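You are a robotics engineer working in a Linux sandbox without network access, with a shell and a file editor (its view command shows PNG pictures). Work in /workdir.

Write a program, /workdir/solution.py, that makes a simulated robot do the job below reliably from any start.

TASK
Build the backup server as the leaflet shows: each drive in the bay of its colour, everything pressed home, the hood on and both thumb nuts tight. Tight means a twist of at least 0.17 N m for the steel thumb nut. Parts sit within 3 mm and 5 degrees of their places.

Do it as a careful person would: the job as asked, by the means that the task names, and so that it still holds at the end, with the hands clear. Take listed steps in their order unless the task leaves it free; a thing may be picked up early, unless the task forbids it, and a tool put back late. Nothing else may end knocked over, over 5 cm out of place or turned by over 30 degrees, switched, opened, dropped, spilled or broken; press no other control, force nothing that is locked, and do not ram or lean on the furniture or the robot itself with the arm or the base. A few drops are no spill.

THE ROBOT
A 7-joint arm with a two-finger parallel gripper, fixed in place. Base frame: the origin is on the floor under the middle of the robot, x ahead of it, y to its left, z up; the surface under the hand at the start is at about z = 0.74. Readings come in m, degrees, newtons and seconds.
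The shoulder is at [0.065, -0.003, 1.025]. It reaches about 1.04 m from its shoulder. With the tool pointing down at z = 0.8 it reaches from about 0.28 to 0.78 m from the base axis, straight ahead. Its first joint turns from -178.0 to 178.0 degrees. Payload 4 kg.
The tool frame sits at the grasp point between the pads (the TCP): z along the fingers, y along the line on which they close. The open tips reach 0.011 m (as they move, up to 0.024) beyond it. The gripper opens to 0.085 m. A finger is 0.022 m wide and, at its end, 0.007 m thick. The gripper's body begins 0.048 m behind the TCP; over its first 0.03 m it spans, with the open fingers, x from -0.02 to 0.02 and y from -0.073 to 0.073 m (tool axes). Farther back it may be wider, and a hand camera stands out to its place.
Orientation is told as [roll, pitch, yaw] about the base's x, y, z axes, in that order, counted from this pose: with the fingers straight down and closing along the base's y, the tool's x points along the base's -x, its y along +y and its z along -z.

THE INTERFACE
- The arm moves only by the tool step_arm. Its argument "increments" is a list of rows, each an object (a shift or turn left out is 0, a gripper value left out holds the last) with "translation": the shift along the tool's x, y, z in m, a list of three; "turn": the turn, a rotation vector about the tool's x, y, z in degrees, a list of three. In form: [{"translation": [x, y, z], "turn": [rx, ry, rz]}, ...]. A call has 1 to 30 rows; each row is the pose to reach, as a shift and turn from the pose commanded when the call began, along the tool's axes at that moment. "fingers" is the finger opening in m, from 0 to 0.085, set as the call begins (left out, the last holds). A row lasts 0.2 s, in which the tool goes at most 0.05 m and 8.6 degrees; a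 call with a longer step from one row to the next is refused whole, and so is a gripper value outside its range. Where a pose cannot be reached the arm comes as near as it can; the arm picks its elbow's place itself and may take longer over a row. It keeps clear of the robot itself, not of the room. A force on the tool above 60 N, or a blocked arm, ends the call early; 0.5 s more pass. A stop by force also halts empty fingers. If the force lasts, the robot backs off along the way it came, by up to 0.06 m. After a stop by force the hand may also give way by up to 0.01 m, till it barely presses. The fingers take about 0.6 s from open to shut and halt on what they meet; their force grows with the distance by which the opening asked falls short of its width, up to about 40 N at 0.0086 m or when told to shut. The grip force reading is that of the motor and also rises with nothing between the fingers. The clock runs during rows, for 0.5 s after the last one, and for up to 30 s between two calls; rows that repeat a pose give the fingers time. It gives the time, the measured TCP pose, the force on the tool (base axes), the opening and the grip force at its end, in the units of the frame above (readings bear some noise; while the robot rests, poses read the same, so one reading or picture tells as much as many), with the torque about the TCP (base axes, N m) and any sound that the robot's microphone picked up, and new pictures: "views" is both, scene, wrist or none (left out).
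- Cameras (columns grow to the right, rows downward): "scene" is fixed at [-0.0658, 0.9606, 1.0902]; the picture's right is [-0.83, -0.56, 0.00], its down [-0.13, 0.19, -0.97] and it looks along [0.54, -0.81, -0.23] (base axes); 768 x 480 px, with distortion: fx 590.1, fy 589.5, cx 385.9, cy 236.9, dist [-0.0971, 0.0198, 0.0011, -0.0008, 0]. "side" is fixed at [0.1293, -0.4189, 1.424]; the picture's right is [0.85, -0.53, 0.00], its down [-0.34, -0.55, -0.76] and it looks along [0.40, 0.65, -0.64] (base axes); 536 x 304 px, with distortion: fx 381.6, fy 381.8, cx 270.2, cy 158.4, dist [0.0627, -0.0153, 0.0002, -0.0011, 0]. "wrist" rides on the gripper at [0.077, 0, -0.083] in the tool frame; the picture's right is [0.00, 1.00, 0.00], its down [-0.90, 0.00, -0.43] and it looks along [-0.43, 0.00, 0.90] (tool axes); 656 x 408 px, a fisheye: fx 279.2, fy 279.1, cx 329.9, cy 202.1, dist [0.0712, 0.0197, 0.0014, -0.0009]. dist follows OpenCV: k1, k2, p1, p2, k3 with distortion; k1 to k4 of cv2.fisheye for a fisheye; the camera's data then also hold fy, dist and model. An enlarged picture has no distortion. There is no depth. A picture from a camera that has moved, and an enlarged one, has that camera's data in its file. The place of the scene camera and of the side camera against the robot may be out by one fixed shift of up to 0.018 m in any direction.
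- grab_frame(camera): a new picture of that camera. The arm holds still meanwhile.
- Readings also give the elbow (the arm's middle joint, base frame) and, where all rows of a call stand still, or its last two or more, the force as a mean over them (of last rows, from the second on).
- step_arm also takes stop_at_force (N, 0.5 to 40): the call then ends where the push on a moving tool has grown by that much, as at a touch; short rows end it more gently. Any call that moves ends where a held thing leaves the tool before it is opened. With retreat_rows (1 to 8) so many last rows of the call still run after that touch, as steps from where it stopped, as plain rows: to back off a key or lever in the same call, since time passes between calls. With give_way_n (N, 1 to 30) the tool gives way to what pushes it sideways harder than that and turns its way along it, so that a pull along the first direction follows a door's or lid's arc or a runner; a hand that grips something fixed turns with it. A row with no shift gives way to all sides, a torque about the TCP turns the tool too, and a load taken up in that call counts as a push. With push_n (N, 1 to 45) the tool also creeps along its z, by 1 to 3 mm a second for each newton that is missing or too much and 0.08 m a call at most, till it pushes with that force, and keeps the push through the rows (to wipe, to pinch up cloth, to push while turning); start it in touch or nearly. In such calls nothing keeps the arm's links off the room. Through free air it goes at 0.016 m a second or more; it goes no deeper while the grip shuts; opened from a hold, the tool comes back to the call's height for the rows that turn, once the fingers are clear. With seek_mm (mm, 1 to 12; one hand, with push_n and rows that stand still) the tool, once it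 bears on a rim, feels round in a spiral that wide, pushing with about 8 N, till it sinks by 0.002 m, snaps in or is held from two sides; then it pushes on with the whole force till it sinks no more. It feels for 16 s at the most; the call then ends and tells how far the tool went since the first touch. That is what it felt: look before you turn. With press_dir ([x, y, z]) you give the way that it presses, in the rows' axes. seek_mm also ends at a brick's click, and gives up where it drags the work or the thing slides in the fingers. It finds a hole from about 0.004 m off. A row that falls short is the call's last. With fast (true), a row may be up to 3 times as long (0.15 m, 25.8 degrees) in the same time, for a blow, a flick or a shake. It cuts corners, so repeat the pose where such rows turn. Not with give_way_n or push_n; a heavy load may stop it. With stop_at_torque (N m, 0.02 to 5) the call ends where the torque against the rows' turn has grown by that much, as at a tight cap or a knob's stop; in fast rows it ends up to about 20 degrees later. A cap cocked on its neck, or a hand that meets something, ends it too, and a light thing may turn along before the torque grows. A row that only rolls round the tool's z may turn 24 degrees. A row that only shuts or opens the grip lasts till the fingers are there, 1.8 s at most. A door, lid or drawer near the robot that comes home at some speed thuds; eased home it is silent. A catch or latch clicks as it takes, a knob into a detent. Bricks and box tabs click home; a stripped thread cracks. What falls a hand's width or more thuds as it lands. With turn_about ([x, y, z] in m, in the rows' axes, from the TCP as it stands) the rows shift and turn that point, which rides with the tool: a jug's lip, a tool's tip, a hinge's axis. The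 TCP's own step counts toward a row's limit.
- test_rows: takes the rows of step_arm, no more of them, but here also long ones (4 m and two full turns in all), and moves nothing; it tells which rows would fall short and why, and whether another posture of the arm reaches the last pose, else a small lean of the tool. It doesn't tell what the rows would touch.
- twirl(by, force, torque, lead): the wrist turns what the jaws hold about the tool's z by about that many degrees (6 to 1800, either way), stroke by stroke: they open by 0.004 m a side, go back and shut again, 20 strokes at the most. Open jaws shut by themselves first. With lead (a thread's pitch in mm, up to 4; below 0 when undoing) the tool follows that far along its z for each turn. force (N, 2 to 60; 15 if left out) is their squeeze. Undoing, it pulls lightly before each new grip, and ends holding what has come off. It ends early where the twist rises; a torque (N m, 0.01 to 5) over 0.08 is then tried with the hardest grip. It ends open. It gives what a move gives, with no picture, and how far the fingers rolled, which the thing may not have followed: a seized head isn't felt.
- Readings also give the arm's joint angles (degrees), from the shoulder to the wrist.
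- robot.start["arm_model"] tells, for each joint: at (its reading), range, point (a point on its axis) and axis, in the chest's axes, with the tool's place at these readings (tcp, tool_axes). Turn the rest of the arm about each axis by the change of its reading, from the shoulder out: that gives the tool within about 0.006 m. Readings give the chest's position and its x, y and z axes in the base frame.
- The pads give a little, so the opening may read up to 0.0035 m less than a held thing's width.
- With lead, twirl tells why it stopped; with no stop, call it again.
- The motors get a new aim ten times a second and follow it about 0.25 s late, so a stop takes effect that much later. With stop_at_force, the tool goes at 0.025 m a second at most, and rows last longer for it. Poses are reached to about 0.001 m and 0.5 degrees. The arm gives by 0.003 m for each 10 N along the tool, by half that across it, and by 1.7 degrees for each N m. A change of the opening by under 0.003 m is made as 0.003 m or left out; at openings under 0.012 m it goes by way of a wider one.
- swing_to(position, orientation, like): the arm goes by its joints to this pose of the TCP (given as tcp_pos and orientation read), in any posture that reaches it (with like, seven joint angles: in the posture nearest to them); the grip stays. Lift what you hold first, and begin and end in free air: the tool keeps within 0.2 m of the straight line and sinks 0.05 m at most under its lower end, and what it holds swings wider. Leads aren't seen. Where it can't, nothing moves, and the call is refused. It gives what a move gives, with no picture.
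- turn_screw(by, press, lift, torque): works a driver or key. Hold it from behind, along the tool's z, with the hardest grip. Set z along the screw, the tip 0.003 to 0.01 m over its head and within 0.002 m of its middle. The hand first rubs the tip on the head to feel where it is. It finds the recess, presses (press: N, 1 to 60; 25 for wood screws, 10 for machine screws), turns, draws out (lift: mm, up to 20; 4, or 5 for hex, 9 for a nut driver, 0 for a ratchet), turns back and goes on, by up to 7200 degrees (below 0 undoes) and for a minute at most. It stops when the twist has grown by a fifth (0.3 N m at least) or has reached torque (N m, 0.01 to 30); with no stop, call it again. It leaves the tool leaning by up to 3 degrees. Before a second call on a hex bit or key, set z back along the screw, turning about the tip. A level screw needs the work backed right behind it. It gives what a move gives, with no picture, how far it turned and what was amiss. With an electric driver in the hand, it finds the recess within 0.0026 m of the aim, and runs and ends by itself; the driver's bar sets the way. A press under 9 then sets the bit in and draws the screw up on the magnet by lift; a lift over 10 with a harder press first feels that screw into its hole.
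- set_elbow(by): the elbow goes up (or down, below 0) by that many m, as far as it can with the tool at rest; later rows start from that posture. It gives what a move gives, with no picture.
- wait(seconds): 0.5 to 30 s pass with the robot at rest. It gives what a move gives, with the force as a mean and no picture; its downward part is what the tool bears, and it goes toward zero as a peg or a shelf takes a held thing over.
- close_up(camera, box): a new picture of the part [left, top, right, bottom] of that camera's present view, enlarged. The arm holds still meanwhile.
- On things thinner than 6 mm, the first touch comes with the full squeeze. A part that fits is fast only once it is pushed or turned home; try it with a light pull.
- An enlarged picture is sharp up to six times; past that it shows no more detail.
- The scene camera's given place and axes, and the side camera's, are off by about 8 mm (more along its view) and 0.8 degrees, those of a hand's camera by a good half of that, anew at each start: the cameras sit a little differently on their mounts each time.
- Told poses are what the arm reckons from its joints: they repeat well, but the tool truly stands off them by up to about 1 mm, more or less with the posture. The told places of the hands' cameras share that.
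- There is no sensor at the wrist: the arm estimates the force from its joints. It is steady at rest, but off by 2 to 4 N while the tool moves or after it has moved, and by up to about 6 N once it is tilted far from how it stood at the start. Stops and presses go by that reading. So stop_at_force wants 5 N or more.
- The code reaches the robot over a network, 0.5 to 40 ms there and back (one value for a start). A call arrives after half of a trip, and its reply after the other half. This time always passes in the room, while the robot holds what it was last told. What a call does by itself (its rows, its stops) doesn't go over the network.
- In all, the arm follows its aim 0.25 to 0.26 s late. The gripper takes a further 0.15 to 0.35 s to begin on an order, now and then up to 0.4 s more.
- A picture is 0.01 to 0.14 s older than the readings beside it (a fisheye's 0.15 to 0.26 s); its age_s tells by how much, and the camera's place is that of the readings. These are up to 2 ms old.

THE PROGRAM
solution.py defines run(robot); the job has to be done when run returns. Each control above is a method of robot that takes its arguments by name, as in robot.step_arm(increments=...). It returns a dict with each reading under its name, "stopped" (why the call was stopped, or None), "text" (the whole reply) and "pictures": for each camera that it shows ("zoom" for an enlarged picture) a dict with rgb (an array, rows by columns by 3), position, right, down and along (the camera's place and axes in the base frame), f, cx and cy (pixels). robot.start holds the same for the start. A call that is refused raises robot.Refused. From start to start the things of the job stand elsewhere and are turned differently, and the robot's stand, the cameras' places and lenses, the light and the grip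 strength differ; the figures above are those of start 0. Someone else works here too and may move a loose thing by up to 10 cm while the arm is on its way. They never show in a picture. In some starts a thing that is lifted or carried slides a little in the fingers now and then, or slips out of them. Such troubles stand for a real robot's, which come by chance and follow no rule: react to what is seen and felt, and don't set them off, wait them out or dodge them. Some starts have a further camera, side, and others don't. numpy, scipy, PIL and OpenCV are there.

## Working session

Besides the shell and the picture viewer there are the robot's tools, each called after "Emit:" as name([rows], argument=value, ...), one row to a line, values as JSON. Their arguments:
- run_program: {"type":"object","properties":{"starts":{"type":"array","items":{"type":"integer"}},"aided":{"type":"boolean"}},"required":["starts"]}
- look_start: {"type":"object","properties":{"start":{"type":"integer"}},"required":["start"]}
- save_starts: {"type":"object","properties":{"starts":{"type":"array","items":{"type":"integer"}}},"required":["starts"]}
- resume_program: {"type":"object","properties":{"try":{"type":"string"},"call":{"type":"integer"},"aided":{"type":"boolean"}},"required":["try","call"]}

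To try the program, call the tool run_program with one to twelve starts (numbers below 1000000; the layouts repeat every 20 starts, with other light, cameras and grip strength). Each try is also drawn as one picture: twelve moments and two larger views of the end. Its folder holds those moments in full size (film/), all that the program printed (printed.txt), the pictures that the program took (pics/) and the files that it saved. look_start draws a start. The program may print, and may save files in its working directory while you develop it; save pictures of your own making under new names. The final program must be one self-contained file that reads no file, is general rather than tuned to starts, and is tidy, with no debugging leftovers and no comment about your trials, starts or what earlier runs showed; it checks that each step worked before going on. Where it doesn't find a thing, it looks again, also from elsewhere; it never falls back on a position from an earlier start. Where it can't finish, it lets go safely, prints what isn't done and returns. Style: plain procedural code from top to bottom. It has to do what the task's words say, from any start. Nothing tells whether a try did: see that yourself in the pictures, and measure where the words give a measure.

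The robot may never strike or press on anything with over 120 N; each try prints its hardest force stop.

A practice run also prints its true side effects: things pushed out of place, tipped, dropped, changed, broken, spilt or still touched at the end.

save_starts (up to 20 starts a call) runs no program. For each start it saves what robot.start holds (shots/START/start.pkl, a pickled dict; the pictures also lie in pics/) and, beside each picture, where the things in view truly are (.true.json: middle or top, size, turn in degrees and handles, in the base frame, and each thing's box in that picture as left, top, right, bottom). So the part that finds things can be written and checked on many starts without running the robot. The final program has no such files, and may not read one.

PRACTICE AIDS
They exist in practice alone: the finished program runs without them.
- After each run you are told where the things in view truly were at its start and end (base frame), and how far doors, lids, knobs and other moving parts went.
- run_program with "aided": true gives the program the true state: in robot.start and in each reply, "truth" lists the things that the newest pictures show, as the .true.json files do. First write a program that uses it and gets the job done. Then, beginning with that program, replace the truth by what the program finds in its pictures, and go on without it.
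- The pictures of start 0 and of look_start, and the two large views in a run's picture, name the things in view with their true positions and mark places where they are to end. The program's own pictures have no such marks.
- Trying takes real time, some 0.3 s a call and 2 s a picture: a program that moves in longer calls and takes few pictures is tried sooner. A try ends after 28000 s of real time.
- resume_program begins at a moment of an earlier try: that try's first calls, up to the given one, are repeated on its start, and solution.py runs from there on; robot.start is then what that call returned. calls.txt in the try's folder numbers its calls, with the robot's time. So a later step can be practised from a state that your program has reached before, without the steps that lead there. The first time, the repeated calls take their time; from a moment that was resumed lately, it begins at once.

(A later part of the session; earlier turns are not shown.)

```bash
cd /workdir; cat src/e_parts.py src/f_find.py
```

```text
# ---------------------------------------------------------------- finding the parts

def ring(radius, height, count=12):
    angles = np.arange(count) * 2 * np.pi / count
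    return np.column_stack([radius * np.cos(angles), radius * np.sin(angles), np.full(count, height)])


def nut_edges():
    """A twelve-sided head with a hole, on a collar that the head covers from above."""
    sides = ring(1, 0) @ turn(UP * 15).T
    edges = []
    for radius, height, face, sag in ((12, 7.5, UP, 0), (12, -3.5, -UP, 0), (6.7, -7.5, -UP, 1.3)):
        edges += outline(ring(radius, height), [(face, unit(side - sag * UP)) for side in sides])
    for height, face in ((7.5, UP), (-7.5, -UP)):
        edges += outline(ring(3.2, height, 8), [(face, face)] * 8)
    for corner, first, second in zip(ring(12, 0), np.roll(sides, 1, axis=0), sides):
        edges += edge_pieces(corner - 3.5 * UP, corner + 7.5 * UP, first, second, 5)
    return edges


def model_of(kind):
    """A part's edges, and spots on it that bear its colour."""
    size = np.array(KINDS[kind]['size'], float)
    blunt = KINDS[kind].get('blunt', 0)
    edges = box_edges(np.zeros(3), size - blunt)
    spots = np.array(box_edges(np.zeros(3), np.maximum(size - 4, 0.5)))[:, :2].mean(1)
    if kind == 'nut':
        edges, spots = nut_edges(), ring(7.5, 7.5) * MM
    elif kind == 'stick':
        plug = [edge for edge in box_edges(UP * -18, np.array([4.5, 12, 8])) if edge[2][2] + edge[3][2] < 1]
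        edges = box_edges(UP * 6, size - UP * 12 - blunt)
        edges += [(a, b, unit(m - 0.3 * UP), unit(n - 0.3 * UP)) for a, b, m, n in plug]
        spots = np.array(box_edges(UP * 6, size - UP * 12 - 4))[:, :2].mean(1)
    elif kind == 'sink':
        fins = np.linspace(-19.4, 19.4, 9)
        edges = [edge for edge in edges if abs(edge[0][1]) > 0.0199 or edge[0][2] < -0.0159]
        for y, side in itertools.product(fins, (-1, 1)):
            x, end = 20 * side, unit(np.array([side, 0, -0.6]))
            edges += edge_pieces((x, y - 0.7, 16), (x, y + 0.7, 16), UP, end)
            if y * side < 19:
                edges += edge_pieces((-20, y + 0.6 * side, 16), (20, y + 0.6 * side, 16), UP, UP, 21)
                edges += edge_pieces((x, y + 0.9 * side, -11), (x, y + 3.9 * side, -11), end, end)
            for flank in (y - 0.6, y + 0.6):
                edges += edge_pieces((x, flank, -11), (x, flank, 16), end, end, 28) * (abs(flank) < 19.9).item()
        spots = np.array([(x, y, 16) for x in (-18, 0, 18) for y in fins]) * MM
    elif kind == 'fan holder':
        edges = rim_edges(0, 0, 70, 30, 5, 12) + rim_edges(0, 0, 64, 24, 5, 12)
        spots = np.array(rim_edges(0, 0, 67, 27, 5, 8))[:, :2].mean(1)
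    return np.array(edges), spots


def board_colour(views):
    grid = np.stack(np.meshgrid(np.linspace(-0.15, 0.15, 20), np.linspace(-0.4, 0.4, 50), [0]), -1).reshape(1, -1, 3)
    colours = []
    for view in views:
        pixels = project(view, carry(world['board'], grid))
        colours += list(sample(view['rgb'], pixels)[sample(open_sight(view), pixels) > 0.99])
    return np.median(colours, axis=0)


def likeness(view, colour):
    """From 0 to 255, how much each pixel is of that colour and of no other."""
    def shares(rgb, sight):
        ratio = np.log((rgb + 4) / (world['board_colour'] + 4))
        shade = np.dstack([ratio[..., 0] - ratio[..., 1], ratio[..., 2] - ratio[..., 1], 0.25 * ratio.mean(2)]).astype(np.float32)
        gaps = np.array([((shade - np.float32([r, b, 0.25 * light])) ** 2).sum(2) for _, r, b, light in SHADES])
        weights = np.exp((gaps.min(0) - gaps) / 0.02)
        weights *= 255 * sight / weights.sum(0)
        return np.uint8([weights[[shade[0] == name for shade in SHADES]].sum(0) for name in names])

    def make():
        strips = np.array_split(cv2.GaussianBlur(view['rgb'].astype(np.float32), (0, 0), 0.8), 16)
        return np.concatenate(list(map(shares, strips, np.array_split(open_sight(view), 16))), axis=1)
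    names = sorted({shade[0] for shade in SHADES} - {'board', 'other'})
    return cached(view, 'shares', make)[names.index(colour)]


def colour_scores(views, frames, spots, colour, cover):
    """For each of many poses, the share of the part's spots at which the views show its colour."""
    total, number = np.zeros((2, len(frames)))
    for view in views:
        shown = spots[~hidden(eye_of(view)[:3, 3], carry(frames[0], spots), cover)]
        if len(shown):
            pixels = project(view, shown @ frames[:, :3, :3].transpose(0, 2, 1) + frames[:, None, :3, 3])
            total += sample(likeness(view, colour), pixels).sum(1) / 255
            number += sample(open_sight(view), pixels).sum(1)
    return total / (number + 0.2 * len(spots))


def showing(views, point):
    """The views that have the point in them."""
    return [view for view in views if sample(open_sight(view), project(view, point)[None, None])[0, 0] > 0.5]


def known_boxes(without=()):
    """What may cover a part from sight."""
    return base_boxes() + holder_boxes() + loose_boxes(without, opaque=True)


def unexplained(view, cover):
    """A copy of the view with the edges of known things blanked out, so that no part is imagined in them."""
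    sight = open_sight(view).copy()
    models = [(world['base'], base_edges())] + [(frame, np.array(box_edges(np.zeros(3), 2 * half / MM))) for frame, half in cover]
    for frame, edges in models:
        shown = carry(frame, edges[in_sight(view, frame, edges, cover), :2])
        cv2.polylines(sight, np.int32(project(view, shown).round()), False, 0, int(view['f'] * MASK))
    return {key: view[key] for key in ('told', 'f', 'middle', 'rgb', 'tool', 'opening')} | {'sight': sight}


def skyline(points, solids):
    """How high these boxes or the ground stand at many places."""
    cell, corner = 2 * MM, np.array([0.0, -0.7])
    grid = np.stack(np.meshgrid(np.arange(600), np.arange(800), [0]), -1)[:, :, 0] * cell + np.append(corner, 0)
    tops = ground_under(grid).astype(np.float32)
    corners = [carry(frame, np.array(list(itertools.product((-1, 1), repeat=3))) * half) for frame, half in solids]
    for box in sorted(corners, key=lambda box: box[:, 2].max()):
        cv2.fillConvexPoly(tops, cv2.convexHull(np.int32((box[:, :2] - corner) / cell + 0.5)), box[:, 2].max())
    return cv2.remap(tops, np.float32((points[..., :2] - corner) / cell), None, cv2.INTER_NEAREST)


def on_board(point, border=0.0):
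    return (np.abs(carry(inverse(world['board']), point)[..., :2]) < np.multiply(BOARD_SIZE[:2], MM / 2) + border).all(-1)


def ground_under(point):
    """Height of the table, the board or the server at that place."""
    on_server = (np.abs(carry(inverse(world['base']), point)[..., :2]) < (0.074, 0.119)).all(-1)
    server = HOOD_TOP if world['parts']['hood']['home'] else FLOOR
    return world['board'][2, 3] + (server * on_server - BOARD_SIZE[2] * ~on_board(point)) * MM


def blobs(views, colour, height, width, without, count):
    """Places at that height over or near the board where the views agree on a patch of the colour.

    With no colour, on a patch that is unlike its surroundings. What known things cover does not count."""
    cover = base_boxes() + leaflet_boxes() + loose_boxes(without, opaque=True) + holder_boxes() * (colour in (None, 'wood'))
    cell, shape = 0.002, (290, 560)
    corner = world['board'] @ pose((-0.29, -0.52, height))
    coarse = np.stack(np.meshgrid(np.arange(0.5, shape[0], 2), np.arange(0.5, shape[1], 2), [0]), -1).reshape(-1, 3) * cell
    total, number = np.zeros((2, shape[1], shape[0]), np.float32)
    for view in views:
        eye = eye_of(view)[:3, 3]
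        covered = np.concatenate([hidden(eye, eye + 1.6 * (carry(corner, rows) - eye), cover)
                                  for rows in np.array_split(coarse, 20)])
        free = cv2.erode(cv2.resize(1 - covered.reshape(shape[1] // 2, -1).astype(np.float32), shape), np.ones((3, 3)))
        free *= top_view(view, open_sight(view), corner, shape, cell)
        if colour:
            patch = top_view(view, cv2.blur(likeness(view, colour) / np.float32(255), (3, 3)), corner, shape, cell)
        else:
            laid_out = top_view(view, np.log(cv2.blur(view['rgb'].astype(np.float32), (3, 3)) + 8), corner, shape, cell)
            contrasts = [np.abs(laid_out - np.roll(laid_out, int(side * width / cell), axis)).max(2)
                         for side in (-1.2, 1.2) for axis in (0, 1)]
            patch = np.clip(np.min(contrasts, axis=0) / 0.25, 0, 1)
        total += np.sqrt(np.maximum(patch, 0)) * free
        number += free
    evidence = cv2.GaussianBlur((total / (number + 0.5)) ** 3, (0, 0), width / cell / 3)
    evidence = evidence - cv2.GaussianBlur(evidence, (0, 0), width / cell / 1.5)
    border = -0.025 if colour == 'wood' else 0.03 * world['surveys']
    evidence *= cv2.resize(on_board(carry(corner, coarse), border).reshape(shape[1] // 2, -1).astype(np.float32), shape)
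    rows, columns = np.nonzero((evidence == cv2.dilate(evidence, np.ones((9, 9)))) & (evidence > 0.1 * evidence.max()))
    best = np.argsort(-evidence[rows, columns])[:count]
    return [carry(corner, (columns[k] * cell, rows[k] * cell, 0)) for k in best]


def symmetries(kind, unmarked=False):
    """The turns that leave a part as it is, or as it would be if it were unmarked."""
    if kind == 'nut':
        return turn(np.outer(np.arange(0, 360, 30), UP))
    reversible = kind in ('fan', 'filter') or unmarked and 'bare' in KINDS[kind]
    return turn([(0, 0, 0), (0, 0, 180), (180, 0, 0), (0, 180, 0)][:4 if reversible else 2])


def nearest_twin(kind, frame, other, unmarked=False):
    """Of the poses that are as good as `frame`, the one that is turned least from the other."""
    twins = frame[:3, :3] @ symmetries(kind, unmarked)
    return pose(frame[:3, 3], twins[np.argmax((twins * other[:3, :3]).sum((1, 2)))])


def best_distinct(kind, frames, scores, count):
    chosen, left = [], frames[np.argsort(-scores)[:8000]]
    while len(left) and len(chosen) < count:
        chosen.append(left[0])
        alike = np.einsum('sij,nij->ns', left[0][:3, :3] @ symmetries(kind, True), left[:, :3, :3]).max(1) > 2.85
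        left = left[~alike | (np.linalg.norm(left[:, :3, 3] - left[0][:3, 3], axis=1) > 4 * MM)]
    return np.array(chosen)


def guesses(kind, place, span, upright, support=()):
    """Poses to try near a place: standing on the ground, or else lying and leaning in any way, some of them on the support."""
    chance = np.random.default_rng(1)
    count = 6000 if upright else 60000
    frames = np.tile(np.eye(4), (count, 1, 1))
    axes = turn(np.outer(chance.uniform(0, 360, count), UP))
    lift = np.zeros(count)
    if not upright:
        faces = turn([(0, 0, 0), (90, 0, 0), (-90, 0, 0), (0, 90, 0), (0, -90, 0), (180, 0, 0)])
        leaning = chance.random(count) < 0.6
        leans = chance.normal(size=(count, 3)) * np.outer(leaning, [1, 1, 0]) * (45 if kind == 'nut' else 25)
        axes = turn(leans) @ axes @ faces[chance.integers(0, 6, count)]
        lift = leaning * chance.exponential(0.0015 if kind == 'nut' else 0.01, count)
    frames[:, :3, :3] = axes
    frames[:, :3, 3] = place + chance.normal(size=(count, 3)) * span
    rests = np.max([np.abs(axes[:, 2]) @ half - axes[:, 2] @ box[:3, 3] for box, half in part_boxes(kind, np.eye(4))], axis=0)
    if kind == 'nut':
        rests = np.max(-axes[:, 2] @ np.concatenate([ring(12, 7.5), ring(12, -3.5), ring(6.7, -7.5)]).T, axis=1) * MM
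    frames[:, 2, 3] = ground_under(frames[:, :3, 3]) + rests + lift + chance.normal(size=count) * MM
    if support and kind != 'hood':
        body = np.array(list(itertools.product(*(np.linspace(-side, side, int(side / 0.008) + 2) for side in size_of(kind) / 2))))
        for some in np.array_split(frames[:count // 2], 6):
            points = body @ some[:, :3, :3].transpose(0, 2, 1) + some[:, None, :3, 3]
            sunk = (skyline(points, support) - points[..., 2]).max(1)
            some[:, 2, 3] += sunk * (sunk > 0)
    return frames


def match(views, kind, colour, frames, leeway, cover, count=2, blurs=(2 * MM, MM)):
    """The poses that the search reaches from the best few of these frames, with their scores, the best first."""
    edges, spots = model_of(kind)
    chance = np.random.default_rng(2)

    def coloured(trial):
        return 0.4 * colour_scores(views, trial, spots, colour, cover) if colour else 0

    def rate(trial, blur):
        scores = []
        for some in np.array_split(trial, len(trial) // 2000 + 1):
            total, number = sum(np.array(edge_scores(view, some, edges, blur)) for view in views)
            scores.append(coloured(some) + total / np.sqrt((number + 3) * (number.mean() + 3)))
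        return np.concatenate(scores)
    if len(frames) > count:
        frames = best_distinct(kind, frames, rate(frames, blurs[0]), len(frames) // 150)
        for stride, blur in zip((1, 0.8, 0.6, 0.4), np.repeat(blurs[:2], 2)):
            steps = many_poses(np.vstack([np.zeros(6), chance.normal(size=(29, 6))]) * leeway * stride)
            trial = frames[:, None] @ steps
            scores = rate(trial.reshape(-1, 4, 4), blur).reshape(len(frames), -1)
            frames = trial[np.arange(len(frames)), scores.argmax(1)]
        frames = best_distinct(kind, frames, scores.max(1), count)
    return sorted((search(views, edges, start, leeway, cover, blurs, coloured, 200) for start in frames), key=lambda fit: -fit[1])


def hunt(views, kind, colour, without):
    """Where a part may stand upright in views of the whole board: poses with their scores, the best first."""
    size, cover = size_of(kind), known_boxes(without)
    found = []
    for place in blobs(views, colour, standing_height(kind) + size[2] / 2, max(size[:2]), without, 8):
        near = showing(views, place)
        if len(near) >= 2:
            frames = guesses(kind, place, 0.003 + max(size[:2]) / 8, True)
            found.append(match(near, kind, colour, frames, leeways(2, 1, 0.5, 4), cover)[0])
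    found.sort(key=lambda fit: -fit[1])
    return [fit for k, fit in enumerate(found) if all(apart(fit[0], other)[0] > 0.012 for other, _ in found[:k])]


def taken(name, frames):
    """Which of these poses belong to another part of the same kind."""
    kind = world['parts'][name]['kind']
    places = [part['pose'][:3, 3] for other, part in world['parts'].items()
              if other != name and part['kind'] == kind and part['pose'] is not None]
    return (np.linalg.norm(frames[:, None, :3, 3] - np.reshape(places, (-1, 3)), axis=2) < 0.018).any(1)


def can_rest(name, frame):
    """Whether a part can stay at that pose: in touch with something, and not sunk into anything."""
    kind = world['parts'][name]['kind']
    solids = part_boxes(kind, frame)
    hard = base_boxes()[:2] + leaflet_boxes() + holder_boxes() * (kind == 'nut')
    return (clearance(solids, obstacles([name])) < 5 * MM and lowest_point(solids) > TABLE_Z - 7 * MM
            and clearance(solids[:1], hard) > -6 * MM and (kind != 'hood' or frame[2, 2] > 0.85))


def closest_fit(views, name, frames, leeway, count=1, lying=False):
    """The best fit that close views give from these frames: its pose and, from 0 to 1, how sure it is."""
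    part, cover = world['parts'][name], known_boxes([name])
    kind, colour = part['kind'], part['colour']
    edges, spots = model_of(kind)
    if len(frames) > 1:
        frames = frames[~taken(name, frames)]
    guide = None if lying and colour == 'steel' else colour
    fits = []
    for frame, _ in match(views, kind, guide, frames, leeway, cover, count, (1.5 * MM, 0.8 * MM, 0.4 * MM)):
        frame, share = fit_edges(views, edges, frame, leeway, cover)
        painted = colour == 'steel' or colour_scores(views, frame[None], spots, colour, cover)[0] > 0.25
        fits.append((frame, painted * can_rest(name, frame) * (share + 1.5 * balance(views, frame, edges, cover)) / 2))
    return max(fits, key=lambda fit: fit[1])


def balance(views, frame, edges, cover):
    """How well a model's edges show, giving those along each of its three axes nearly the same say."""
    sums = np.zeros((3, 2))
    for view in views:
        shown = edges[in_sight(view, frame, edges, cover)]
        along = np.abs(shown[:, 1] - shown[:, 0]).argmax(1)
        for axis in set(along):
            sums[axis] += np.ravel(edge_scores(view, frame[None], shown[along == axis], 0.4 * MM))
    say = np.minimum(sums[:, 1], 4)
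    return say @ (sums[:, 0] / (sums[:, 1] + 1e-6)) / max(say.sum(), 6)


def nut_way_up(views, name, frame):
    """A nut that seems upright is upside down if the rim of its collar shows on its upper face."""
    over, sureness = closest_fit(views, name, frame[None] @ pose(UP * 3 * MM, turn([180, 0, 0])), leeways(1, 2, 2, 5))
    rim = np.array(outline(ring(6.7, -7.5), [(-UP, -UP)] * 12))
    total, number = sum(np.ravel(edge_scores(view, over[None], rim, 0.4 * MM)) for view in views)
    return over if sureness + 2 * total / (number + 1) > 0.82 else frame


def right_way_up(views, name, frame):
    """The pose or its upside-down twin: the one nearer to the last known, unless the part's marks say otherwise."""
    part = world['parts'][name]
    kind, size = part['kind'], size_of(part['kind'])
    frame = nearest_twin(kind, frame, world['base'] if part['pose'] is None else part['pose'], True)
    if kind == 'nut' and frame[2, 2] > 0.8:
        return nut_way_up(views, name, frame)
    if 'bare' not in KINDS[kind] or abs(frame[2, 2]) > 0.8:
        return frame
    across, along = np.eye(3)[np.argsort(size[:2])] * size
    spots = np.array([across * side + along * t for side in (-0.5, 0.5) for t in np.linspace(-0.3, 0.3, 13)])
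    spots += UP * KINDS[kind]['bare'] * MM
    twins = [frame, frame @ pose(axes=turn([180, 0, 0]))]
    cover = known_boxes([name]) + [(frame, size / 2)]
    plain = [colour_scores(views, twin[None], spots, part['colour'], cover)[0] for twin in twins]
    return twins[int(plain[1] > 1.5 * plain[0] + 0.1)]


def recognise(views, name, place):
    """The pose of a part that stands, leans or lies near a place, and how sure it is."""
    part, cover = world['parts'][name], known_boxes([name])
    kind = part['kind']
    span = 0.003 + max(size_of(kind)) / 12
    if part['handled']:
        views = [unexplained(view, cover) for view in views]
    upright, sureness = closest_fit(views, name, guesses(kind, place, 2 * span, True), leeways(2, 1.2, 0.3, 5), 3)
    fits = [(upright, sureness + (0.04 if kind == 'nut' or part['handled'] else 0.1))]
    if kind == 'nut' or part['handled'] or sureness < SURE:
        fits.append(closest_fit(views, name, upright[None], leeways(2.5, 2.5, 7, 6)))
    for wider in (1, 2.5):
        if max(fit[1] for fit in fits) < (CERTAIN if part['handled'] and kind not in ('hood', 'nut') else SURE):
            frames = guesses(kind, place, wider * span, False, cover)
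            fits.append(closest_fit(views, name, frames, leeways(2, 2, 7, 7), 5, lying=True))
    frame, sureness = max(fits, key=lambda fit: fit[1])
    if frame is not upright and kind != 'nut' and apart(laid_flat(frame), frame)[1] < 20:
        tilts = np.abs(laid_flat(frame)[2, :3]) < 0.5
        leeway = np.concatenate([np.full(3, 1.5 * MM), np.where(tilts, 0.2, 2)])
        flat, score = closest_fit(views, name, laid_flat(frame)[None], leeway, lying=True)
        frame, sureness = (flat, max(score, sureness)) if score + 0.05 > sureness else (frame, sureness)
    sunk = ground_under(frame[:3, 3]) - lowest_point(part_boxes(kind, laid_flat(frame)))
    if apart(laid_flat(frame), frame)[1] < 2 and abs(sunk) < 3 * MM and (kind != 'nut' or frame is upright):
        frame = shifted(laid_flat(frame), UP * sunk)
    return right_way_up(views, name, frame), sureness


# ---------------------------------------------------------------- keeping track of the parts

def remember(name, frame):
    """Stores a part's pose, and the holder that it stands in if it hasn't been handled yet."""
    part = world['parts'][name]
    kind = part['kind']
    part['pose'] = nearest_twin(kind, frame, world['base'] if part['pose'] is None else part['pose'])
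    if 'holder' in KINDS[kind] and kind != 'fan' and not part['handled'] and angle(part['pose'][:3, 2], UP) < 5:
        note_stand(kind, levelled(part['pose']))


def note_stand(kind, frame):
    world['stands'] = [stand for stand in world['stands'] if apart(stand[1], frame)[0] > 0.015] + [(kind, frame)]


def take_stock():
    """Surveys the board, from new sides each time, and finds the parts that stand on it. Returns the views."""
    world['surveys'] += 1
    views = []
    for k, y in enumerate(np.linspace(0.43, -0.43, 9 + world['surveys'] // 3 % 3)):
        slant = 0.1 + 0.17 * (-1) ** (k + world['surveys'] + 1), -0.3 * y
        views += look(carry(world['board'], (-0.075, y, 0)), 0.3, slant, 0.42, 180)
    world['board_colour'] = board_colour(views)
    loose = [name for kind in ('drive', 'stick', 'hood', 'memory', 'filter', 'sink', 'fan', 'nut')
             for name, part in world['parts'].items() if part['kind'] == kind and not part['home']]
    for name in loose:
        part = world['parts'][name]
        fits = [frame for frame, score in hunt(views, part['kind'], part['colour'], [name])
                if score > 0.6 and not taken(name, frame[None])[0]]
        if fits:
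            remember(name, fits[0])
    if all(kind != 'fan' for kind, _ in world['stands']):
        fits = [frame for frame, score in hunt(views, 'fan holder', 'wood', ['fan'])
                if score > 0.5 and on_board(frame[:3, 3], -0.02)]
        if fits:
            note_stand('fan', shifted(levelled(fits[0]), UP * (standing_height('fan') - standing_height('fan holder'))))
    return views


def look_round(name, frame, radius):
    """Two close views of a part, from new sides on which little is in the way."""
    part = world['parts'][name]
    points = carry(frame, model_of(part['kind'])[0][:, 0])
    slants = ring(0.36, 1, 8) @ turn(UP * 17 * part['looks']).T
    part['looks'] += 1
    merit = np.array([np.mean(~hidden(frame[:3, 3] + 0.26 * slant, points, known_boxes([name]))) for slant in slants])
    first = np.argmax(merit - 0.1 * slants[:, 0])
    second = np.argmax(merit + np.linalg.norm(slants - slants[first], axis=1))
    return [view for k in (first, second) for view in look(frame[:3, 3], radius, slants[k, :2], 0.25)]


def inspect(name, frame):
    """Looks closely at a place; returns the part's pose there, or None. A doubtful fit has to come again from other sides."""
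    kind, before = world['parts'][name]['kind'], None
    for _ in range(3):
        views = look_round(name, frame, 0.04 + max(size_of(kind)) / 2)
        frame, sureness = recognise(views, name, frame[:3, 3]) if len(views) == 2 else (frame, 0)
        if sureness < DOUBTFUL:
            return None
        gap, twist = apart(nearest_twin(kind, frame, before, True), before) if before is not None else (np.inf, np.inf)
        if sureness > SURE or gap < 3 * MM and twist < 8:
            return frame
        before = frame
    return None


def survey_for(name):
    """Places where a new survey shows the part standing, or a patch like it."""
    part = world['parts'][name]
    part['pose'] = None
    views = take_stock()
    size, colour = size_of(part['kind']), None if part['colour'] == 'steel' else part['colour']
    patches = blobs(views, colour, min(size) / 2, np.median(size), [name], 4)
    return [part['pose']] + [pose(place) for place in patches]


def locate(name):
    """Finds a part in close views: where it was last seen, else wherever new surveys show something like it.

    If the hand has missed it more than once, the survey comes first."""
    part = world['parts'][name]
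    last = part['pose']
    for attempt in range(1 if part['misses'] > 1 else 0, 4):
        for lead in survey_for(name) + [last] if attempt else [last]:
            frame = None if lead is None else inspect(name, lead)
            if frame is not None:
                remember(name, frame)
                return True
    part['pose'] = None
    return False
```

```bash
cd /workdir; cat src/g_plan.py src/h_job.py
```

```text
# ---------------------------------------------------------------- choosing grasps

def pad_area(kind, tool, width):
    """How many square millimetres of a pad bear on the part, or on a nut's flat; the tool is given in the part's frame."""
    pad = np.stack(np.meshgrid(np.arange(-10.5, 11), [0], -np.arange(0.5, 30)), -1).reshape(-1, 3) * MM + UP * tip_reach(width)
    face = boxes(np.eye(4), [NUT_FLAT]) if kind == 'nut' and abs(tool[2, 1]) < 0.5 else part_boxes(kind, np.eye(4))
    return np.sum((np.abs(carry(tool, pad) - face[0][0][:3, 3]) < face[0][1]).all(1))


def grips(kind, frame):
    """Ways to hold a part that stands or lies at that pose: (cost, the tool in the part's frame, width).

    A thin part may also be held by its edges, with the pads set off so that they miss whatever it stands against."""
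    size, depth = size_of(kind), KINDS[kind]['depth'] * MM
    leans = (0, 7, -7, 15, -15, 22, -22, 30, -30, 38, -38, 45, -45, 52, -52, 60, -60, 75, -75, 90, -90, 105, -105, 135, -135, 180)
    aside_and_round = [(0, 0), (0, 90), (0, -90)]
    aside_and_round += [(side * (0.0125 - min(size[:2]) / 2), 0) for side in (-1, 1) if 'holder' in KINDS[kind]]
    if kind == 'hood':
        aside_and_round = [(offset, 0) for offset in (0, 0.01, -0.01, 0.02, -0.02)]
        aside_and_round += [(0, roll) for roll in (15, -15, 25, -25, 38, -38)]
    yaws = np.arange(0, 360, 15) + np.degrees(np.arctan2(frame[2, 1], frame[2, 0])) if kind == 'nut' else range(0, 360, 90)
    for yaw, lean, (offset, roll) in itertools.product(yaws, leans, aside_and_round):
        axes = tool_axes(yaw) @ turn([roll, 0, 0]) @ turn([0, lean, 0])
        slope = angle(frame[:3, :3] @ axes[:, 2], -UP)
        width = size[0] - 0.6 * MM if kind == 'nut' and not roll else np.abs(axes[:, 1]) @ size
        if slope > 62 or width > 0.076 or abs(roll) == 90 and abs(lean) > (0 if kind == 'nut' else 38):
            continue
        if offset and kind != 'hood' and (abs(lean) > 15 or width < min(size[:2]) + MM):
            continue
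        for short in (0, 0.2, 0.4):
            if axes[2, 2] < -0.45:
                tips = UP * (size[2] / 2 - (0.6 - short) * depth) + axes[:, 2] * 0.4 * depth + tool_axes(yaw)[:, 0] * offset
            else:
                thickness = np.min(size / (np.abs(axes[:, 2]) + 1e-6))
                tips = axes[:, 2] * (min(thickness, max(depth, 0.017)) * (1 - short) - thickness / 2)
            tool = pose(tips - axes[:, 2] * tip_reach(width), axes)
            over = lowest_point(hand_boxes(frame @ tool, width)[:4]) - ground_under(frame[:3, 3])
            tool = shifted(tool, frame[2, :3] * max(1.2 * MM - over, 0))
            area = pad_area(kind, tool, width)
            if area >= (32 if kind == 'nut' else 6):
                across = 0.3 if kind == 'sink' and yaw % 180 else 20 * (width - min(size[:2])) * (kind != 'nut')
                cost = slope / 40 + 60 * abs(offset) + abs(roll) / 10 * (kind == 'hood') + 2 * short + across + 30 / area
                yield cost, tool, width


def room_for(name, frame, grip, fixed, gaps, least=0.5 * MM):
    """How far to open the fingers beyond the part to come down on it at that pose, and what that costs; or None."""
    _, grasp, width = grip
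    tool, body = frame @ grasp, part_boxes(world['parts'][name]['kind'], frame)
    joints = joints_for(tool)
    if joints is None or joints_for(shifted(tool, UP * 0.045)) is None:
        return None
    options = []
    for gap in gaps:
        hand = hand_boxes(tool, width + 2 * gap) + hand_boxes(tool, width)[:4]
        room = min(clearance(hand, fixed + body[1:], way_out(tool) * 0.12), clearance(hand[4:-4], body[:1]))
        if room > least:
            cost = max(4 - room / MM, 0) / 3 + (gaps[0] - gap) * 60 + max(abs(joints[6]) - 90, 0) / 300
            options.append((cost, width + 2 * gap))
        if room > 4 * MM:
            break
    return min(options, default=None)


def takeable(name, frame, least):
    """The grips with which the hand can take the part at that pose: (cost, grip, opening), the simplest first."""
    part, fixed = world['parts'][name], obstacles([name])
    options = []
    for grip in grips(part['kind'], frame):
        room = room_for(name, frame, grip, fixed, [gap * MM for gap in (7, 4.5, 2.5)], least)
        if room:
            tool = frame @ grip[1]
            refusals = sum(abs(tool[:3, 1] @ other[:3, 1]) > 0.8 and apart(tool, other)[0] < 0.02 for other in part['refused'])
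            jaws = boxes(tool, [((0, 0, tip_reach(grip[2]) / MM - 19), (22, room[1] / MM, 38))])
            options.append((grip[0] + room[0] + 2 * refusals + 4 * (clearance(jaws, fixed) < 0), grip, room[1]))
    return sorted(options, key=lambda option: option[0])


def entry_height(name):
    """How far over its seat a part is when it meets its slot or stud."""
    if name == 'hood':
        return STUD_TOP * MM - HOOD_SEAT * MM + standing_height('hood')
    return (STUD_TOP + 7.5 - NUT_SEAT if name in STUDS else SLOTS[name][4] - FLOOR) * MM


def rim_height(name):
    """How far over its seat a part is held up if it misses its way in."""
    return (STUD_TOP - HOOD_TOP + 3) * MM if name == 'hood' else entry_height(name)


def hover_over(name, goal, held, seated):
    """The tool's pose with the part just over its goal."""
    return within_reach(shifted(goal, UP * (0.013 + (entry_height(name) if seated else 0.018))) @ inverse(held))


def best_move(name, frame, options, place, seated=False):
    """The simplest of these grips that takes the part from that pose to the place: (grip, opening, its turn there); or None."""
    kind, fixed = world['parts'][name]['kind'], obstacles([name])
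    moves = []
    for (cost, grip, opening), (k, twist) in itertools.product(options, enumerate(symmetries(kind))):
        goal = place @ pose(axes=twist)
        slope = angle((goal @ grip[1])[:3, 2], -UP)
        upset = kind in ('memory', 'stick', 'filter', 'drive') and k > 0 and frame[2, 2] > 0.8
        askew = abs(grip[1][2, 1]) > 0.01
        if slope < 63 and not (seated and askew):
            moves.append((cost + 3 * upset + slope / 80 + apart(goal, frame)[1] / 600, grip, opening, twist))
    best, least, dead_ends = None, np.inf, 0
    for cost, grip, opening, twist in sorted(moves, key=lambda move: move[0]):
        if cost >= least or dead_ends > 8:
            break
        goal, held = place @ pose(axes=twist), inverse(grip[1])
        room = room_for(name, goal if seated else shifted(goal, UP * 2 * MM), grip, fixed, [3 * MM, 2 * MM])
        height = entry_height(name) + 0.015 if seated else 0
        if room and cost + room[0] < least and joints_for(shifted(goal @ grip[1], UP * height)) is not None:
            if route(shifted(frame @ grip[1], UP * 0.03), hover_over(name, goal, held, seated), (name, held, grip[2])):
                best, least = (grip, opening, twist), cost + room[0]
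            else:
                dead_ends += 1
    return best


def toppled(frame):
    """0 for an upright part, 1 for one on its side, 2 for one that is upside down."""
    return int(frame[2, 2] < 0.8) + int(frame[2, 2] < -0.8)


def resting_places(name, frame):
    """Places to put a part down for a new grip: empty holders, then free spots, the most upright first."""
    kind = world['parts'][name]['kind']
    others = loose_boxes([name])
    for stand_kind, stand in sorted(world['stands'], key=lambda stand: apart(stand[1], frame)[0]):
        if stand_kind == kind and clearance(part_boxes(kind, stand), others) > 3 * MM:
            yield stand
    face = np.abs(frame[2, :2]).argmax() if toppled(frame) < 2 else size_of(kind)[:2].argmin()
    upper = frame[:3, face] * np.copysign(1, frame[2, face])
    flat = turn(unit(np.cross(upper, UP)) * angle(upper, UP)) @ frame[:3, :3]
    spots = [carry(world['board'], (x, y, 0)) for x in np.arange(-0.11, 0.1, 0.025) for y in np.arange(-0.36, 0.37, 0.025)]
    spots.sort(key=lambda spot: np.linalg.norm(spot - frame[:3, 3]) + np.linalg.norm(spot - world['base'][:3, 3]))
    fixed = obstacles([name])[2:]
    stands_alone = kind in ('sink', 'fan', 'hood', 'nut')
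    for axes in [np.eye(3), flat, turn([180, 0, 0])][0 if stands_alone else 1:toppled(frame) + 1]:
        used = []
        for spot, yaw in itertools.product(spots, range(0, 360, 45)):
            place = pose(spot, turn(UP * yaw) @ axes)
            place = shifted(place, UP * (spot[2] - lowest_point(part_boxes(kind, place))))
            fresh = all(yaw != other[1] or np.linalg.norm(spot - other[0]) > 0.06 for other in used)
            if fresh and len(used) < 40 and clearance(part_boxes(kind, place), fixed) > (0.012 if kind == 'hood' else 0.03):
                used.append((spot, yaw))
                yield place


def plan_move(name, frame, detours=3, least=0.5 * MM):
    """A grip and a goal for the part at that pose: its seat (None), or else a place from which it gets there.

    `least` is the room that the hand must have as it takes the part."""
    options = takeable(name, frame, least)
    move = best_move(name, frame, options, seat_of(name), seated=True)
    if move or not detours or not options:
        return move and (*move, None)
    for place in resting_places(name, frame):
        if toppled(place) >= detours:
            break
        move = best_move(name, frame, options, place)
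        if move and plan_move(name, place @ pose(axes=move[2]), toppled(place)):
            return (*move, place)
    return None


# ---------------------------------------------------------------- picking and placing

def top_of(name):
    part = world['parts'][name]
    return part['pose'][2, 3] + np.abs(part['pose'][2, :3]) @ size_of(part['kind']) / 2


def holding(width):
    return max(width - 5 * MM, 1.5 * MM) < world['reading']['grip_width'] < width + 3 * MM


def let_go():
    """Opens the fingers just clear of whatever is between them and leaves upward."""
    set_fingers(world['reading']['grip_width'] + 6 * MM)
    rise(0.04, way_out(world['tool']), stop_at_force=12)


def lifts_freely(name):
    """Lifts the load a little. One that pulls back by more than its weight sticks in its slot and is pressed home instead."""
    start = world['tool']
    rise(0.012, stop_at_force=15)
    if name not in SLOTS or world['reading']['contact_force'][2] > -8:
        return True
    slide(start, stop_at_force=20)
    for force in (18, 40, 2):
        press(force, give_way_n=2)
    return False


def still_there(name):
    """A last look from just over a part; less will do where a new search has found it at the same place."""
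    part = world['parts'][name]
    view = snapshot(part['pose'][:3, 3], 0.025 + max(size_of(part['kind'])) / 2)
    edges, cover = model_of(part['kind'])[0], known_boxes([name])
    found, share = fit_edges([view], edges, part['pose'], np.array([0.7 * MM] * 3 + [0.4] * 3), cover, (1.2 * MM, 0.7 * MM))
    again = np.linalg.norm(part['pose'][:3, 3] - part['checked']) < 3 * MM
    part['checked'] = part['pose'][:3, 3]
    return (share + 1.5 * balance([view], found, edges, cover)) / 2 > (0.3 if again else DOUBTFUL)


def pick_up(name, grip, opening):
    """Takes the part and lifts it a little; returns the load, or None with the hand clear."""
    part = world['parts'][name]
    _, grasp, width = grip
    tool = part['pose'] @ grasp
    way = way_out(tool)
    height = np.clip(top_of(name) + 0.022 - lowest_point(hand_boxes(tool, opening)), 0.03, 0.06)
    set_fingers(opening)
    if travel(within_reach(shifted(tool, way * height))):
        rise(0.03)
        part['pose'] = None
        return None
    if not still_there(name):
        return None
    if slide(tool, stop_at_force=9) and apart(world['tool'], tool)[0] > 2.5 * MM:
        part['refused'].append(tool)
        rise(0.05, way)
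        return None
    set_fingers(0)
    part.update(handled=True, fast=False, presses=0)
    held = pose((inverse(world['tool']) @ part['pose'])[:3, 3] * [1, 0, 1], inverse(grasp)[:3, :3])
    at_seat = np.linalg.norm((part['pose'] - seat_of(name))[:2, 3]) < 0.012
    if not holding(width) or at_seat and not lifts_freely(name) or rise(0.03, stop_at_force=20) or not holding(width):
        let_go()
        return None
    return name, held, width


def set_down(load, goal):
    """Carries the load to a resting place and lowers it till it bears; False if it didn't get there."""
    name, held, width = load
    hover = hover_over(name, goal, held, False)
    travel(hover, load)
    if apart(world['tool'], hover)[0] > 0.025 or not holding(width):
        return False
    down = shifted(goal, -UP * MM) @ inverse(held)
    for force in (6, 8, 10):
        if holding(width) and apart(world['tool'], down)[0] > 4 * MM:
            slide(down, stride=0.004, stop_at_force=force)
    return holding(width)


def bring_over_seat(load, twist):
    """Carries the load to just over its seat and looks where the base now stands; False if it didn't get there."""
    name, held, width = load
    for _ in range(3):
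        goal = seat_of(name) @ pose(axes=twist)
        hover = hover_over(name, goal, held, True)
        stop = travel(hover, load)
        if stop == 'no way there' or not holding(width):
            return False
        if stop:
            rise(0.015, stop_at_force=15)
        if apart(world['tool'], hover)[0] > 0.04:
            continue
        view = snapshot(carry(world['base'], (0, 0, 0.05)), 0.13) if name == 'hood' else snapshot(goal[:3, 3] + UP * 0.02, 0.09)
        follow_base([view], loose_boxes([name], opaque=True) + part_boxes(world['parts'][name]['kind'], world['tool'] @ held)[:3])
        if np.linalg.norm((seat_of(name) - goal)[:3, 3]) < 5 * MM:
            return holding(width)
    return False


def insert(load, twist):
    """Lowers the load into its slot or onto its studs, feels for the way in where it catches, and presses it home.

    False if it stays on the rim or leaves the hand."""
    name, held, width = load
    part = world['parts'][name]
    goal = seat_of(name) @ pose(axes=twist)
    world['snapped'] = False

    def height():
        return (world['tool'] @ held)[2, 3] - goal[2, 3]
    for spiral in (0, 4, 9) if part['kind'] in ('fan', 'filter') else (4, 9):
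        if not slide(shifted(goal, UP * (entry_height(name) + 5 * MM)) @ inverse(held), stop_at_force=12):
            slide(goal @ inverse(held), stride=0.004, stop_at_force=7)
        if spiral and holding(width) and (height() > rim_height(name) - 3 * MM or name in STUDS):
            press(8, seek_mm=spiral)
        if holding(width) and name not in STUDS:
            press(18, give_way_n=2)
        if holding(width) and name not in STUDS and height() < 0.013 and not world['snapped']:
            press(40, give_way_n=2)
        if not holding(width):
            return False
        press(2, rows=6, give_way_n=2)
        part['fast'] = world['snapped'] if KINDS[part['kind']].get('latch') else name not in STUDS and abs(height()) < 3 * MM
        if part['fast'] or height() < rim_height(name) - 3 * MM or not lifts_freely(name):
            return True
    return False


def move_part(name):
    """Takes a part from where it is to its seat, or to a place for a better grip; puts it back if it can't."""
    part = world['parts'][name]
    origin = part['pose']
    move = plan_move(name, origin) or plan_move(name, origin, least=-4.5 * MM)
    if move is None:
        take_stock()
        part['pose'] = origin
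        return
    grip, opening, twist, place = move
    load = pick_up(name, grip, opening)
    part['misses'] = part['misses'] + 1 if load is None else 0
    if load is None:
        return
    placed = bring_over_seat(load, twist) and insert(load, twist) if place is None else set_down(load, place @ pose(axes=twist))
    if not placed and holding(load[2]) and not set_down(load, origin) and holding(load[2]):
        rise(TABLE_Z - lowest_point(moving_boxes(world['tool'], load, slid=False)), stop_at_force=6)
    end = world['tool'] @ load[1]
    fallen = shifted(end, UP * (ground_under(end[:3, 3]) + standing_height(part['kind']) - end[2, 3]))
    part['pose'] = end if holding(load[2]) else fallen if apart(fallen, origin)[0] > 0.07 else origin
    let_go()
    if place is None and not placed:
        follow_base(look_round(name, seat_of(name), 0.14), loose_boxes(opaque=True))


# ---------------------------------------------------------------- making parts fast

def check_seat(name):
    """Looks at the base and at a part that should be in its seat; False if the part isn't clearly seen there."""
    part = world['parts'][name]
    if part['pose'] is None or np.linalg.norm((part['pose'] - seat_of(name))[:2, 3]) > 0.012:
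        return False
    views = look_round(name, seat_of(name), 0.1)
    base = follow_base(views, loose_boxes(opaque=True)) if len(views) == 2 else None
    if base is None:
        return False
    seen = base @ inverse(world['base'])
    guess = shifted(seen @ seat_of(name), UP * 2 * MM)
    leeway = leeways(1, 3, 0.5 if part['fast'] else 1.5, 8 if name in STUDS else 1)
    found, sureness = closest_fit(views, name, guess[None], leeway)
    if sureness < (DOUBTFUL if part['fast'] else SURE):
        return False
    part['pose'] = inverse(seen) @ right_way_up(views, name, found)
    return height_in_seat(name) is not None


def height_in_seat(name):
    """How high a part stands over its seat; None if it is not well in its slot or on its stud."""
    part, seat = world['parts'][name], seat_of(name)
    offset = (part['pose'] - seat)[:3, 3]
    askew, highest = apart(nearest_twin(part['kind'], part['pose'], seat), seat)[1] > 4.5, max(rim_height(name) - 4 * MM, 5 * MM)
    if name in STUDS:
        askew, highest = angle(part['pose'][:3, 2], UP) > 10, 0.012
    return None if askew or np.hypot(*offset[:2]) > 2.8 * MM or not -3 * MM < offset[2] < highest else offset[2]


def pressing_pose(name):
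    """The tool's pose with the tips of the shut fingers on top of a seated part; None if there is no room."""
    seat, fixed = seat_of(name), obstacles([name])
    top = seat[:3, 3] + UP * size_of(world['parts'][name]['kind'])[2] / 2
    for lean, spin in itertools.product((0, 10, -10, 20, -20, 30, -30, 40, -40), (180, 90, 270, 0)):
        axes = tool_axes(tilt_and_yaw(seat[:3, :3])[1] + spin) @ turn([0, lean, 0])
        tool = pose(top - axes[:, 2] * tip_reach(0) + axes[:, 0] * 0.011 * np.sign(np.round(axes[2, 0], 2)), axes)
        hand = hand_boxes(shifted(tool, -UP * 5 * MM), 0)
        if joints_for(shifted(tool, UP * 0.012)) is not None and clearance(hand, fixed, UP * 0.1) > 3 * MM:
            return tool
    return None


def press_on_top(name, height):
    """Presses a part home from above, slowly, and feels whether it is down. A latch that stays silent is tried twice."""
    part, tool = world['parts'][name], pressing_pose(name)
    latch = KINDS[part['kind']].get('latch')
    set_fingers(0)
    world['snapped'] = False
    if tool is None or travel(within_reach(shifted(tool, UP * (height + 0.012)))):
        return rise(0.03)
    if slide(shifted(tool, -UP * 0.016), stride=0.002, stop_at_force=40):
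        press(8, rows=5)
    down = abs((world['tool'] - tool)[2, 3]) < 3 * MM
    if down and latch and not (part['fast'] or world['snapped']):
        press(45)
        rise(-4 * MM, hold=3)
        press(2, rows=6)
    part['fast'] = part['fast'] or world['snapped'] or down and (not latch or part['presses'] > 1)
    rise(0.03)


def tighten(name, height):
    """Runs a nut down its stud until the twist has risen.

    A hand that must lean to reach the nut creeps off it, so it turns a little at a time and is set back in between."""
    part = world['parts'][name]
    spot = np.append(seat_of(name)[:2, 3], top_of(name) - 8 * MM)
    inward = unit(np.cross(UP, spot - world['shoulder']))
    yaw = np.degrees(np.arctan2(*(spot - world['shoulder'])[1::-1])) + 180
    for lean in np.arange(0, 15, 0.5):
        axes = tool_axes(yaw, -inward * lean)
        tool = pose(spot - axes[:, 2] * tip_reach(0.0235), axes)
        if joints_for(tool) is not None:
            break
    set_fingers(0.036)
    stop = travel(within_reach(shifted(tool, UP * 0.02))) or slide(tool, stop_at_force=9)
    amount = 100 if lean else 900
    for turned in range(amount, 3601, amount):
        stop = stop or take_reading(world['robot'].twirl(by=amount, force=15, torque=TWIST, lead=PITCH / MM))['stopped']
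        if lean and not stop:
            slide(shifted(tool, -UP * min(turned / 360 * PITCH, height)), fingers=0.036)
    part['fast'] = bool(stop) and 'torque asked for' in stop
    set_fingers(0.036)
    rise(0.04, stop_at_force=12)


def install(name):
    """Brings a part home, whatever happens to it on the way; False if that can't be done."""
    part = world['parts'][name]
    for _ in range(14):
        if not check_seat(name) and not locate(name):
            return False
        height = height_in_seat(name)
        if height is not None and part['fast'] and height < min(2 + part['presses'], 5) * MM:
            part.update(home=True, pose=seat_of(name))
            return True
        if height is None or part['presses'] > 3:
            move_part(name)
            continue
        part['presses'] += 1
        if name in STUDS:
            tighten(name, height)
        else:
            press_on_top(name, height)
    return False


def run(robot):
    wake_up(robot)
    if not find_base():
        print('Not done: the server base was not found.')
        return
    take_stock()
    for name, _, _ in STEPS:
        if not install(name):
            break
    rise(0.05)
    left = [name for name, part in world['parts'].items() if not part['home']]
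    print('Not done: ' + ', '.join(left) + '.' if left else 'The server is built.')
```

```bash
cd /workdir; cat dev/q1.py; cat dev/q2.py; ls v/*.pkl; ls runs | tail -30; diff src/e_parts.py src_v5/e_parts.py
```

```text
# usage: q1.py tag srcdir kinds [classes]
import sys,os
os.environ['OMP_NUM_THREADS']=os.environ['OPENBLAS_NUM_THREADS']='1'
tag,src,kinds=sys.argv[1:4]; classes=sys.argv[4].split(',') if len(sys.argv)>4 else ['odd','far','plain']
exec(open('/workdir/dev/off.py').read().replace('/workdir/src/','/workdir/'+src+'/'))
cv2.setNumThreads(1)
import collections,multiprocessing as mp
C=pickle.load(open('v/recs.pkl','rb')); load(C[0]['run'],False)
seen=collections.Counter(); T=[]
for c in C:
    cl='far' if c['dist']>0.06 else 'plain' if not c['handled'] else 'odd'; c['cl']=cl
    key=(c['run'],c['name'],cl) if cl!='plain' else c['kind']
    seen[key]+=1
    if (kinds=='all' or c['kind'] in kinds.split(',')) and cl in classes and (seen[key]<={'odd':7,'far':4}[cl] if cl!='plain' else seen[key]%(4 if c['kind']!='drive' else 16)==0 or c['kind']=='sink'): T.append(c)
def work(k):
    c=T[k]; views=[pic(dict(v)) for v in c['views']]; restore(views[1]); t=time.process_time()
    fr,s=recognise(views,c['name'],c['place']); return (c['run'],c['call']),(fr,s,time.process_time()-t)
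with mp.Pool(2) as p: R=dict(p.map(work,range(len(T)),1))
f='v/q_%s.pkl'%tag; old=pickle.load(open(f,'rb')) if os.path.exists(f) else {}; old.update(R); pickle.dump(old,open(f,'wb')); print(len(R))
# usage: q2.py tagA [tagB] [-v kinds]
import sys,pickle,numpy as np,collections
args=sys.argv[1:]; show=[]
if '-v' in args: show=args[args.index('-v')+1].split(','); args=args[:args.index('-v')]
C={(c['run'],c['call']):c for c in pickle.load(open('v/recs.pkl','rb'))}
Rs=[pickle.load(open('v/q_%s.pkl'%a,'rb')) for a in args]
def grade(c,r):
    fr,s,_=r; t=c['truth']; e=dt=999
    if t:
        p=fr[:3,3]-fr[:3,2]*(0.0705 if c['kind']=='hood' else 0); e=np.linalg.norm(p-t['centre'])*1e3
        tl=np.degrees(np.arccos(np.clip(fr[2,2],-1,1))); dt=abs(tl-t['tilt'])
        if c['kind'] in('fan','filter'): dt=min(dt,abs(180-tl-t['tilt']))
        if c['kind']=='fan': dt=min(dt,abs(dt-90))
    g='good' if e<=2.5 and dt<=6 else 'near' if e<=7 and dt<20 else 'wrong'
    if s<.55: return ('miss' if c['dist']<.045 else 'none'),e,dt
    return (g.upper() if s>.72 else g),e,dt
keys=[k for k in Rs[-1] if all(k in R for R in Rs)]
order=['GOOD','good','NEAR','near','miss','none','wrong','WRONG']
print(' '*22,' '.join('%5s'%o for o in order))
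for kind in ('memory','stick','sink','fan','filter','drive','hood','nut'):
    for a,R in zip(args,Rs):
        ks=[k for k in keys if C[k]['kind']==kind]
        if ks:
            n=collections.Counter(grade(C[k],R[k])[0] for k in ks); print('%-8s %-8s %4.1fs'%(kind,a,np.mean([R[k][2] for k in ks])),' '.join('%5d'%n[o] for o in order))
for k in keys:
    c=C[k]; gs=[grade(c,R[k]) for R in Rs]
    if c['kind'] in show and (gs[-1][0] not in('GOOD','good','none')):
        print('%s:%d:%s'%(k[0][5:],k[1],c['name']),'d%.0f'%(c['dist']*1e3),c['truth'] and 'z%.0f t%d'%(c['truth']['centre'][2]*1e3-748,c['truth']['tilt']),' | '.join('%s %.2f e%.0f t%.0f'%(g[0],R[k][1],g[1],g[2]) for g,R in zip(gs,Rs)))
v/fits.pkl
v/h2.pkl
v/hover.pkl
v/q_a.pkl
v/q_old.pkl
v/recs.pkl
028_start100
028_start105
028_start109
028_start111
029_start111
030_start100
031_start100
032_start0
032_start15
032_start19
032_start2
032_start21
032_start3
032_start4
032_start6
033_start120
033_start121
033_start122
033_start123
033_start124
033_start125
033_start126
033_start127
033_start128
033_start129
034_start128
035_start128
036_start128
037_start128
038_start21
38c38
<         edges = [edge for edge in edges if abs(edge[0][1]) > 0.0199 or edge[0][2] < -0.0159]
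---
>         edges = [edge for edge in edges if edge[0][2] + edge[1][2] < 0.031 and abs(edge[0][1]) > 0.0199]
40,46c40,41
<             x, end = 20 * side, unit(np.array([side, 0, -0.6]))
<             edges += edge_pieces((x, y - 0.7, 16), (x, y + 0.7, 16), UP, end)
<             if y * side < 19:
<                 edges += edge_pieces((-20, y + 0.6 * side, 16), (20, y + 0.6 * side, 16), UP, UP, 21)
<                 edges += edge_pieces((x, y + 0.9 * side, -11), (x, y + 3.9 * side, -11), end, end)
<             for flank in (y - 0.6, y + 0.6):
<                 edges += edge_pieces((x, flank, -11), (x, flank, 16), end, end, 28) * (abs(flank) < 19.9).item()
---
>             edges += edge_pieces((-20, y + 0.6 * side, 16), (20, y + 0.6 * side, 16), UP, UP, 21)
>             edges += edge_pieces((20 * side, y - 0.7, 16), (20 * side, y + 0.7, 16), UP, UP)
102,122d96
< def unexplained(view, cover):
<     """A copy of the view with the edges of known things blanked out, so that no part is imagined in them."""
<     sight = open_sight(view).copy()
<     models = [(world['base'], base_edges())] + [(frame, np.array(box_edges(np.zeros(3), 2 * half / MM))) for frame, half in cover]
<     for frame, edges in models:
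<         shown = carry(frame, edges[in_sight(view, frame, edges, cover), :2])
<         cv2.polylines(sight, np.int32(project(view, shown).round()), False, 0, int(view['f'] * MASK))
<     return {key: view[key] for key in ('told', 'f', 'middle', 'rgb', 'tool', 'opening')} | {'sight': sight}
< 
< 
< def skyline(points, solids):
<     """How high these boxes or the ground stand at many places."""
<     cell, corner = 2 * MM, np.array([0.0, -0.7])
<     grid = np.stack(np.meshgrid(np.arange(600), np.arange(800), [0]), -1)[:, :, 0] * cell + np.append(corner, 0)
<     tops = ground_under(grid).astype(np.float32)
<     corners = [carry(frame, np.array(list(itertools.product((-1, 1), repeat=3))) * half) for frame, half in solids]
<     for box in sorted(corners, key=lambda box: box[:, 2].max()):
<         cv2.fillConvexPoly(tops, cv2.convexHull(np.int32((box[:, :2] - corner) / cell + 0.5)), box[:, 2].max())
<     return cv2.remap(tops, np.float32((points[..., :2] - corner) / cell), None, cv2.INTER_NEAREST)
< 
< 
190,191c164,165
< def guesses(kind, place, span, upright, support=()):
<     """Poses to try near a place: standing on the ground, or else lying and leaning in any way, some of them on the support."""
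---
> def guesses(kind, place, span, upright):
>     """Poses to try near a place: standing on the ground, or else lying and leaning in any way."""
193c167
<     count = 6000 if upright else 60000
---
>     count = 6000 if upright else 50000
209,214d182
<     if support and kind != 'hood':
<         body = np.array(list(itertools.product(*(np.linspace(-side, side, int(side / 0.008) + 2) for side in size_of(kind) / 2))))
<         for some in np.array_split(frames[:count // 2], 6):
<             points = body @ some[:, :3, :3].transpose(0, 2, 1) + some[:, None, :3, 3]
<             sunk = (skyline(points, support) - points[..., 2]).max(1)
<             some[:, 2, 3] += sunk * (sunk > 0)
329,330c297
<     part, cover = world['parts'][name], known_boxes([name])
<     kind = part['kind']
---
>     kind = world['parts'][name]['kind']
332,333d298
<     if part['handled']:
<         views = [unexplained(view, cover) for view in views]
335,336c300,301
<     fits = [(upright, sureness + (0.04 if kind == 'nut' or part['handled'] else 0.1))]
<     if kind == 'nut' or part['handled'] or sureness < SURE:
---
>     fits = [(upright, sureness + (0.04 if kind == 'nut' else 0.1))]
>     if kind == 'nut' or sureness < SURE:
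339,341c304,305
<         if max(fit[1] for fit in fits) < (CERTAIN if part['handled'] and kind not in ('hood', 'nut') else SURE):
<             frames = guesses(kind, place, wider * span, False, cover)
<             fits.append(closest_fit(views, name, frames, leeways(2, 2, 7, 7), 5, lying=True))
---
>         if max(fit[1] for fit in fits) < SURE:
>             fits.append(closest_fit(views, name, guesses(kind, place, wider * span, False), leeways(2, 2, 7, 7), 5, lying=True))
343,350c307,309
<     if frame is not upright and kind != 'nut' and apart(laid_flat(frame), frame)[1] < 20:
<         tilts = np.abs(laid_flat(frame)[2, :3]) < 0.5
<         leeway = np.concatenate([np.full(3, 1.5 * MM), np.where(tilts, 0.2, 2)])
<         flat, score = closest_fit(views, name, laid_flat(frame)[None], leeway, lying=True)
<         frame, sureness = (flat, max(score, sureness)) if score + 0.05 > sureness else (frame, sureness)
<     sunk = ground_under(frame[:3, 3]) - lowest_point(part_boxes(kind, laid_flat(frame)))
<     if apart(laid_flat(frame), frame)[1] < 2 and abs(sunk) < 3 * MM and (kind != 'nut' or frame is upright):
<         frame = shifted(laid_flat(frame), UP * sunk)
---
>     sunk = ground_under(frame[:3, 3]) + standing_height(kind) - frame[2, 3]
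>     if frame is upright and abs(sunk) < 2.5 * MM:
>         frame = shifted(levelled(frame), UP * sunk)
```

```bash
cd /workdir; (time python dev/q1.py a src memory,drive) 2>&1 | tail -5; python dev/q2.py old a -v memory,drive
```

```text
Still running in the background as job /tmp/bash_jobs.1000/e7d5e651e86a (pid 30555).
```

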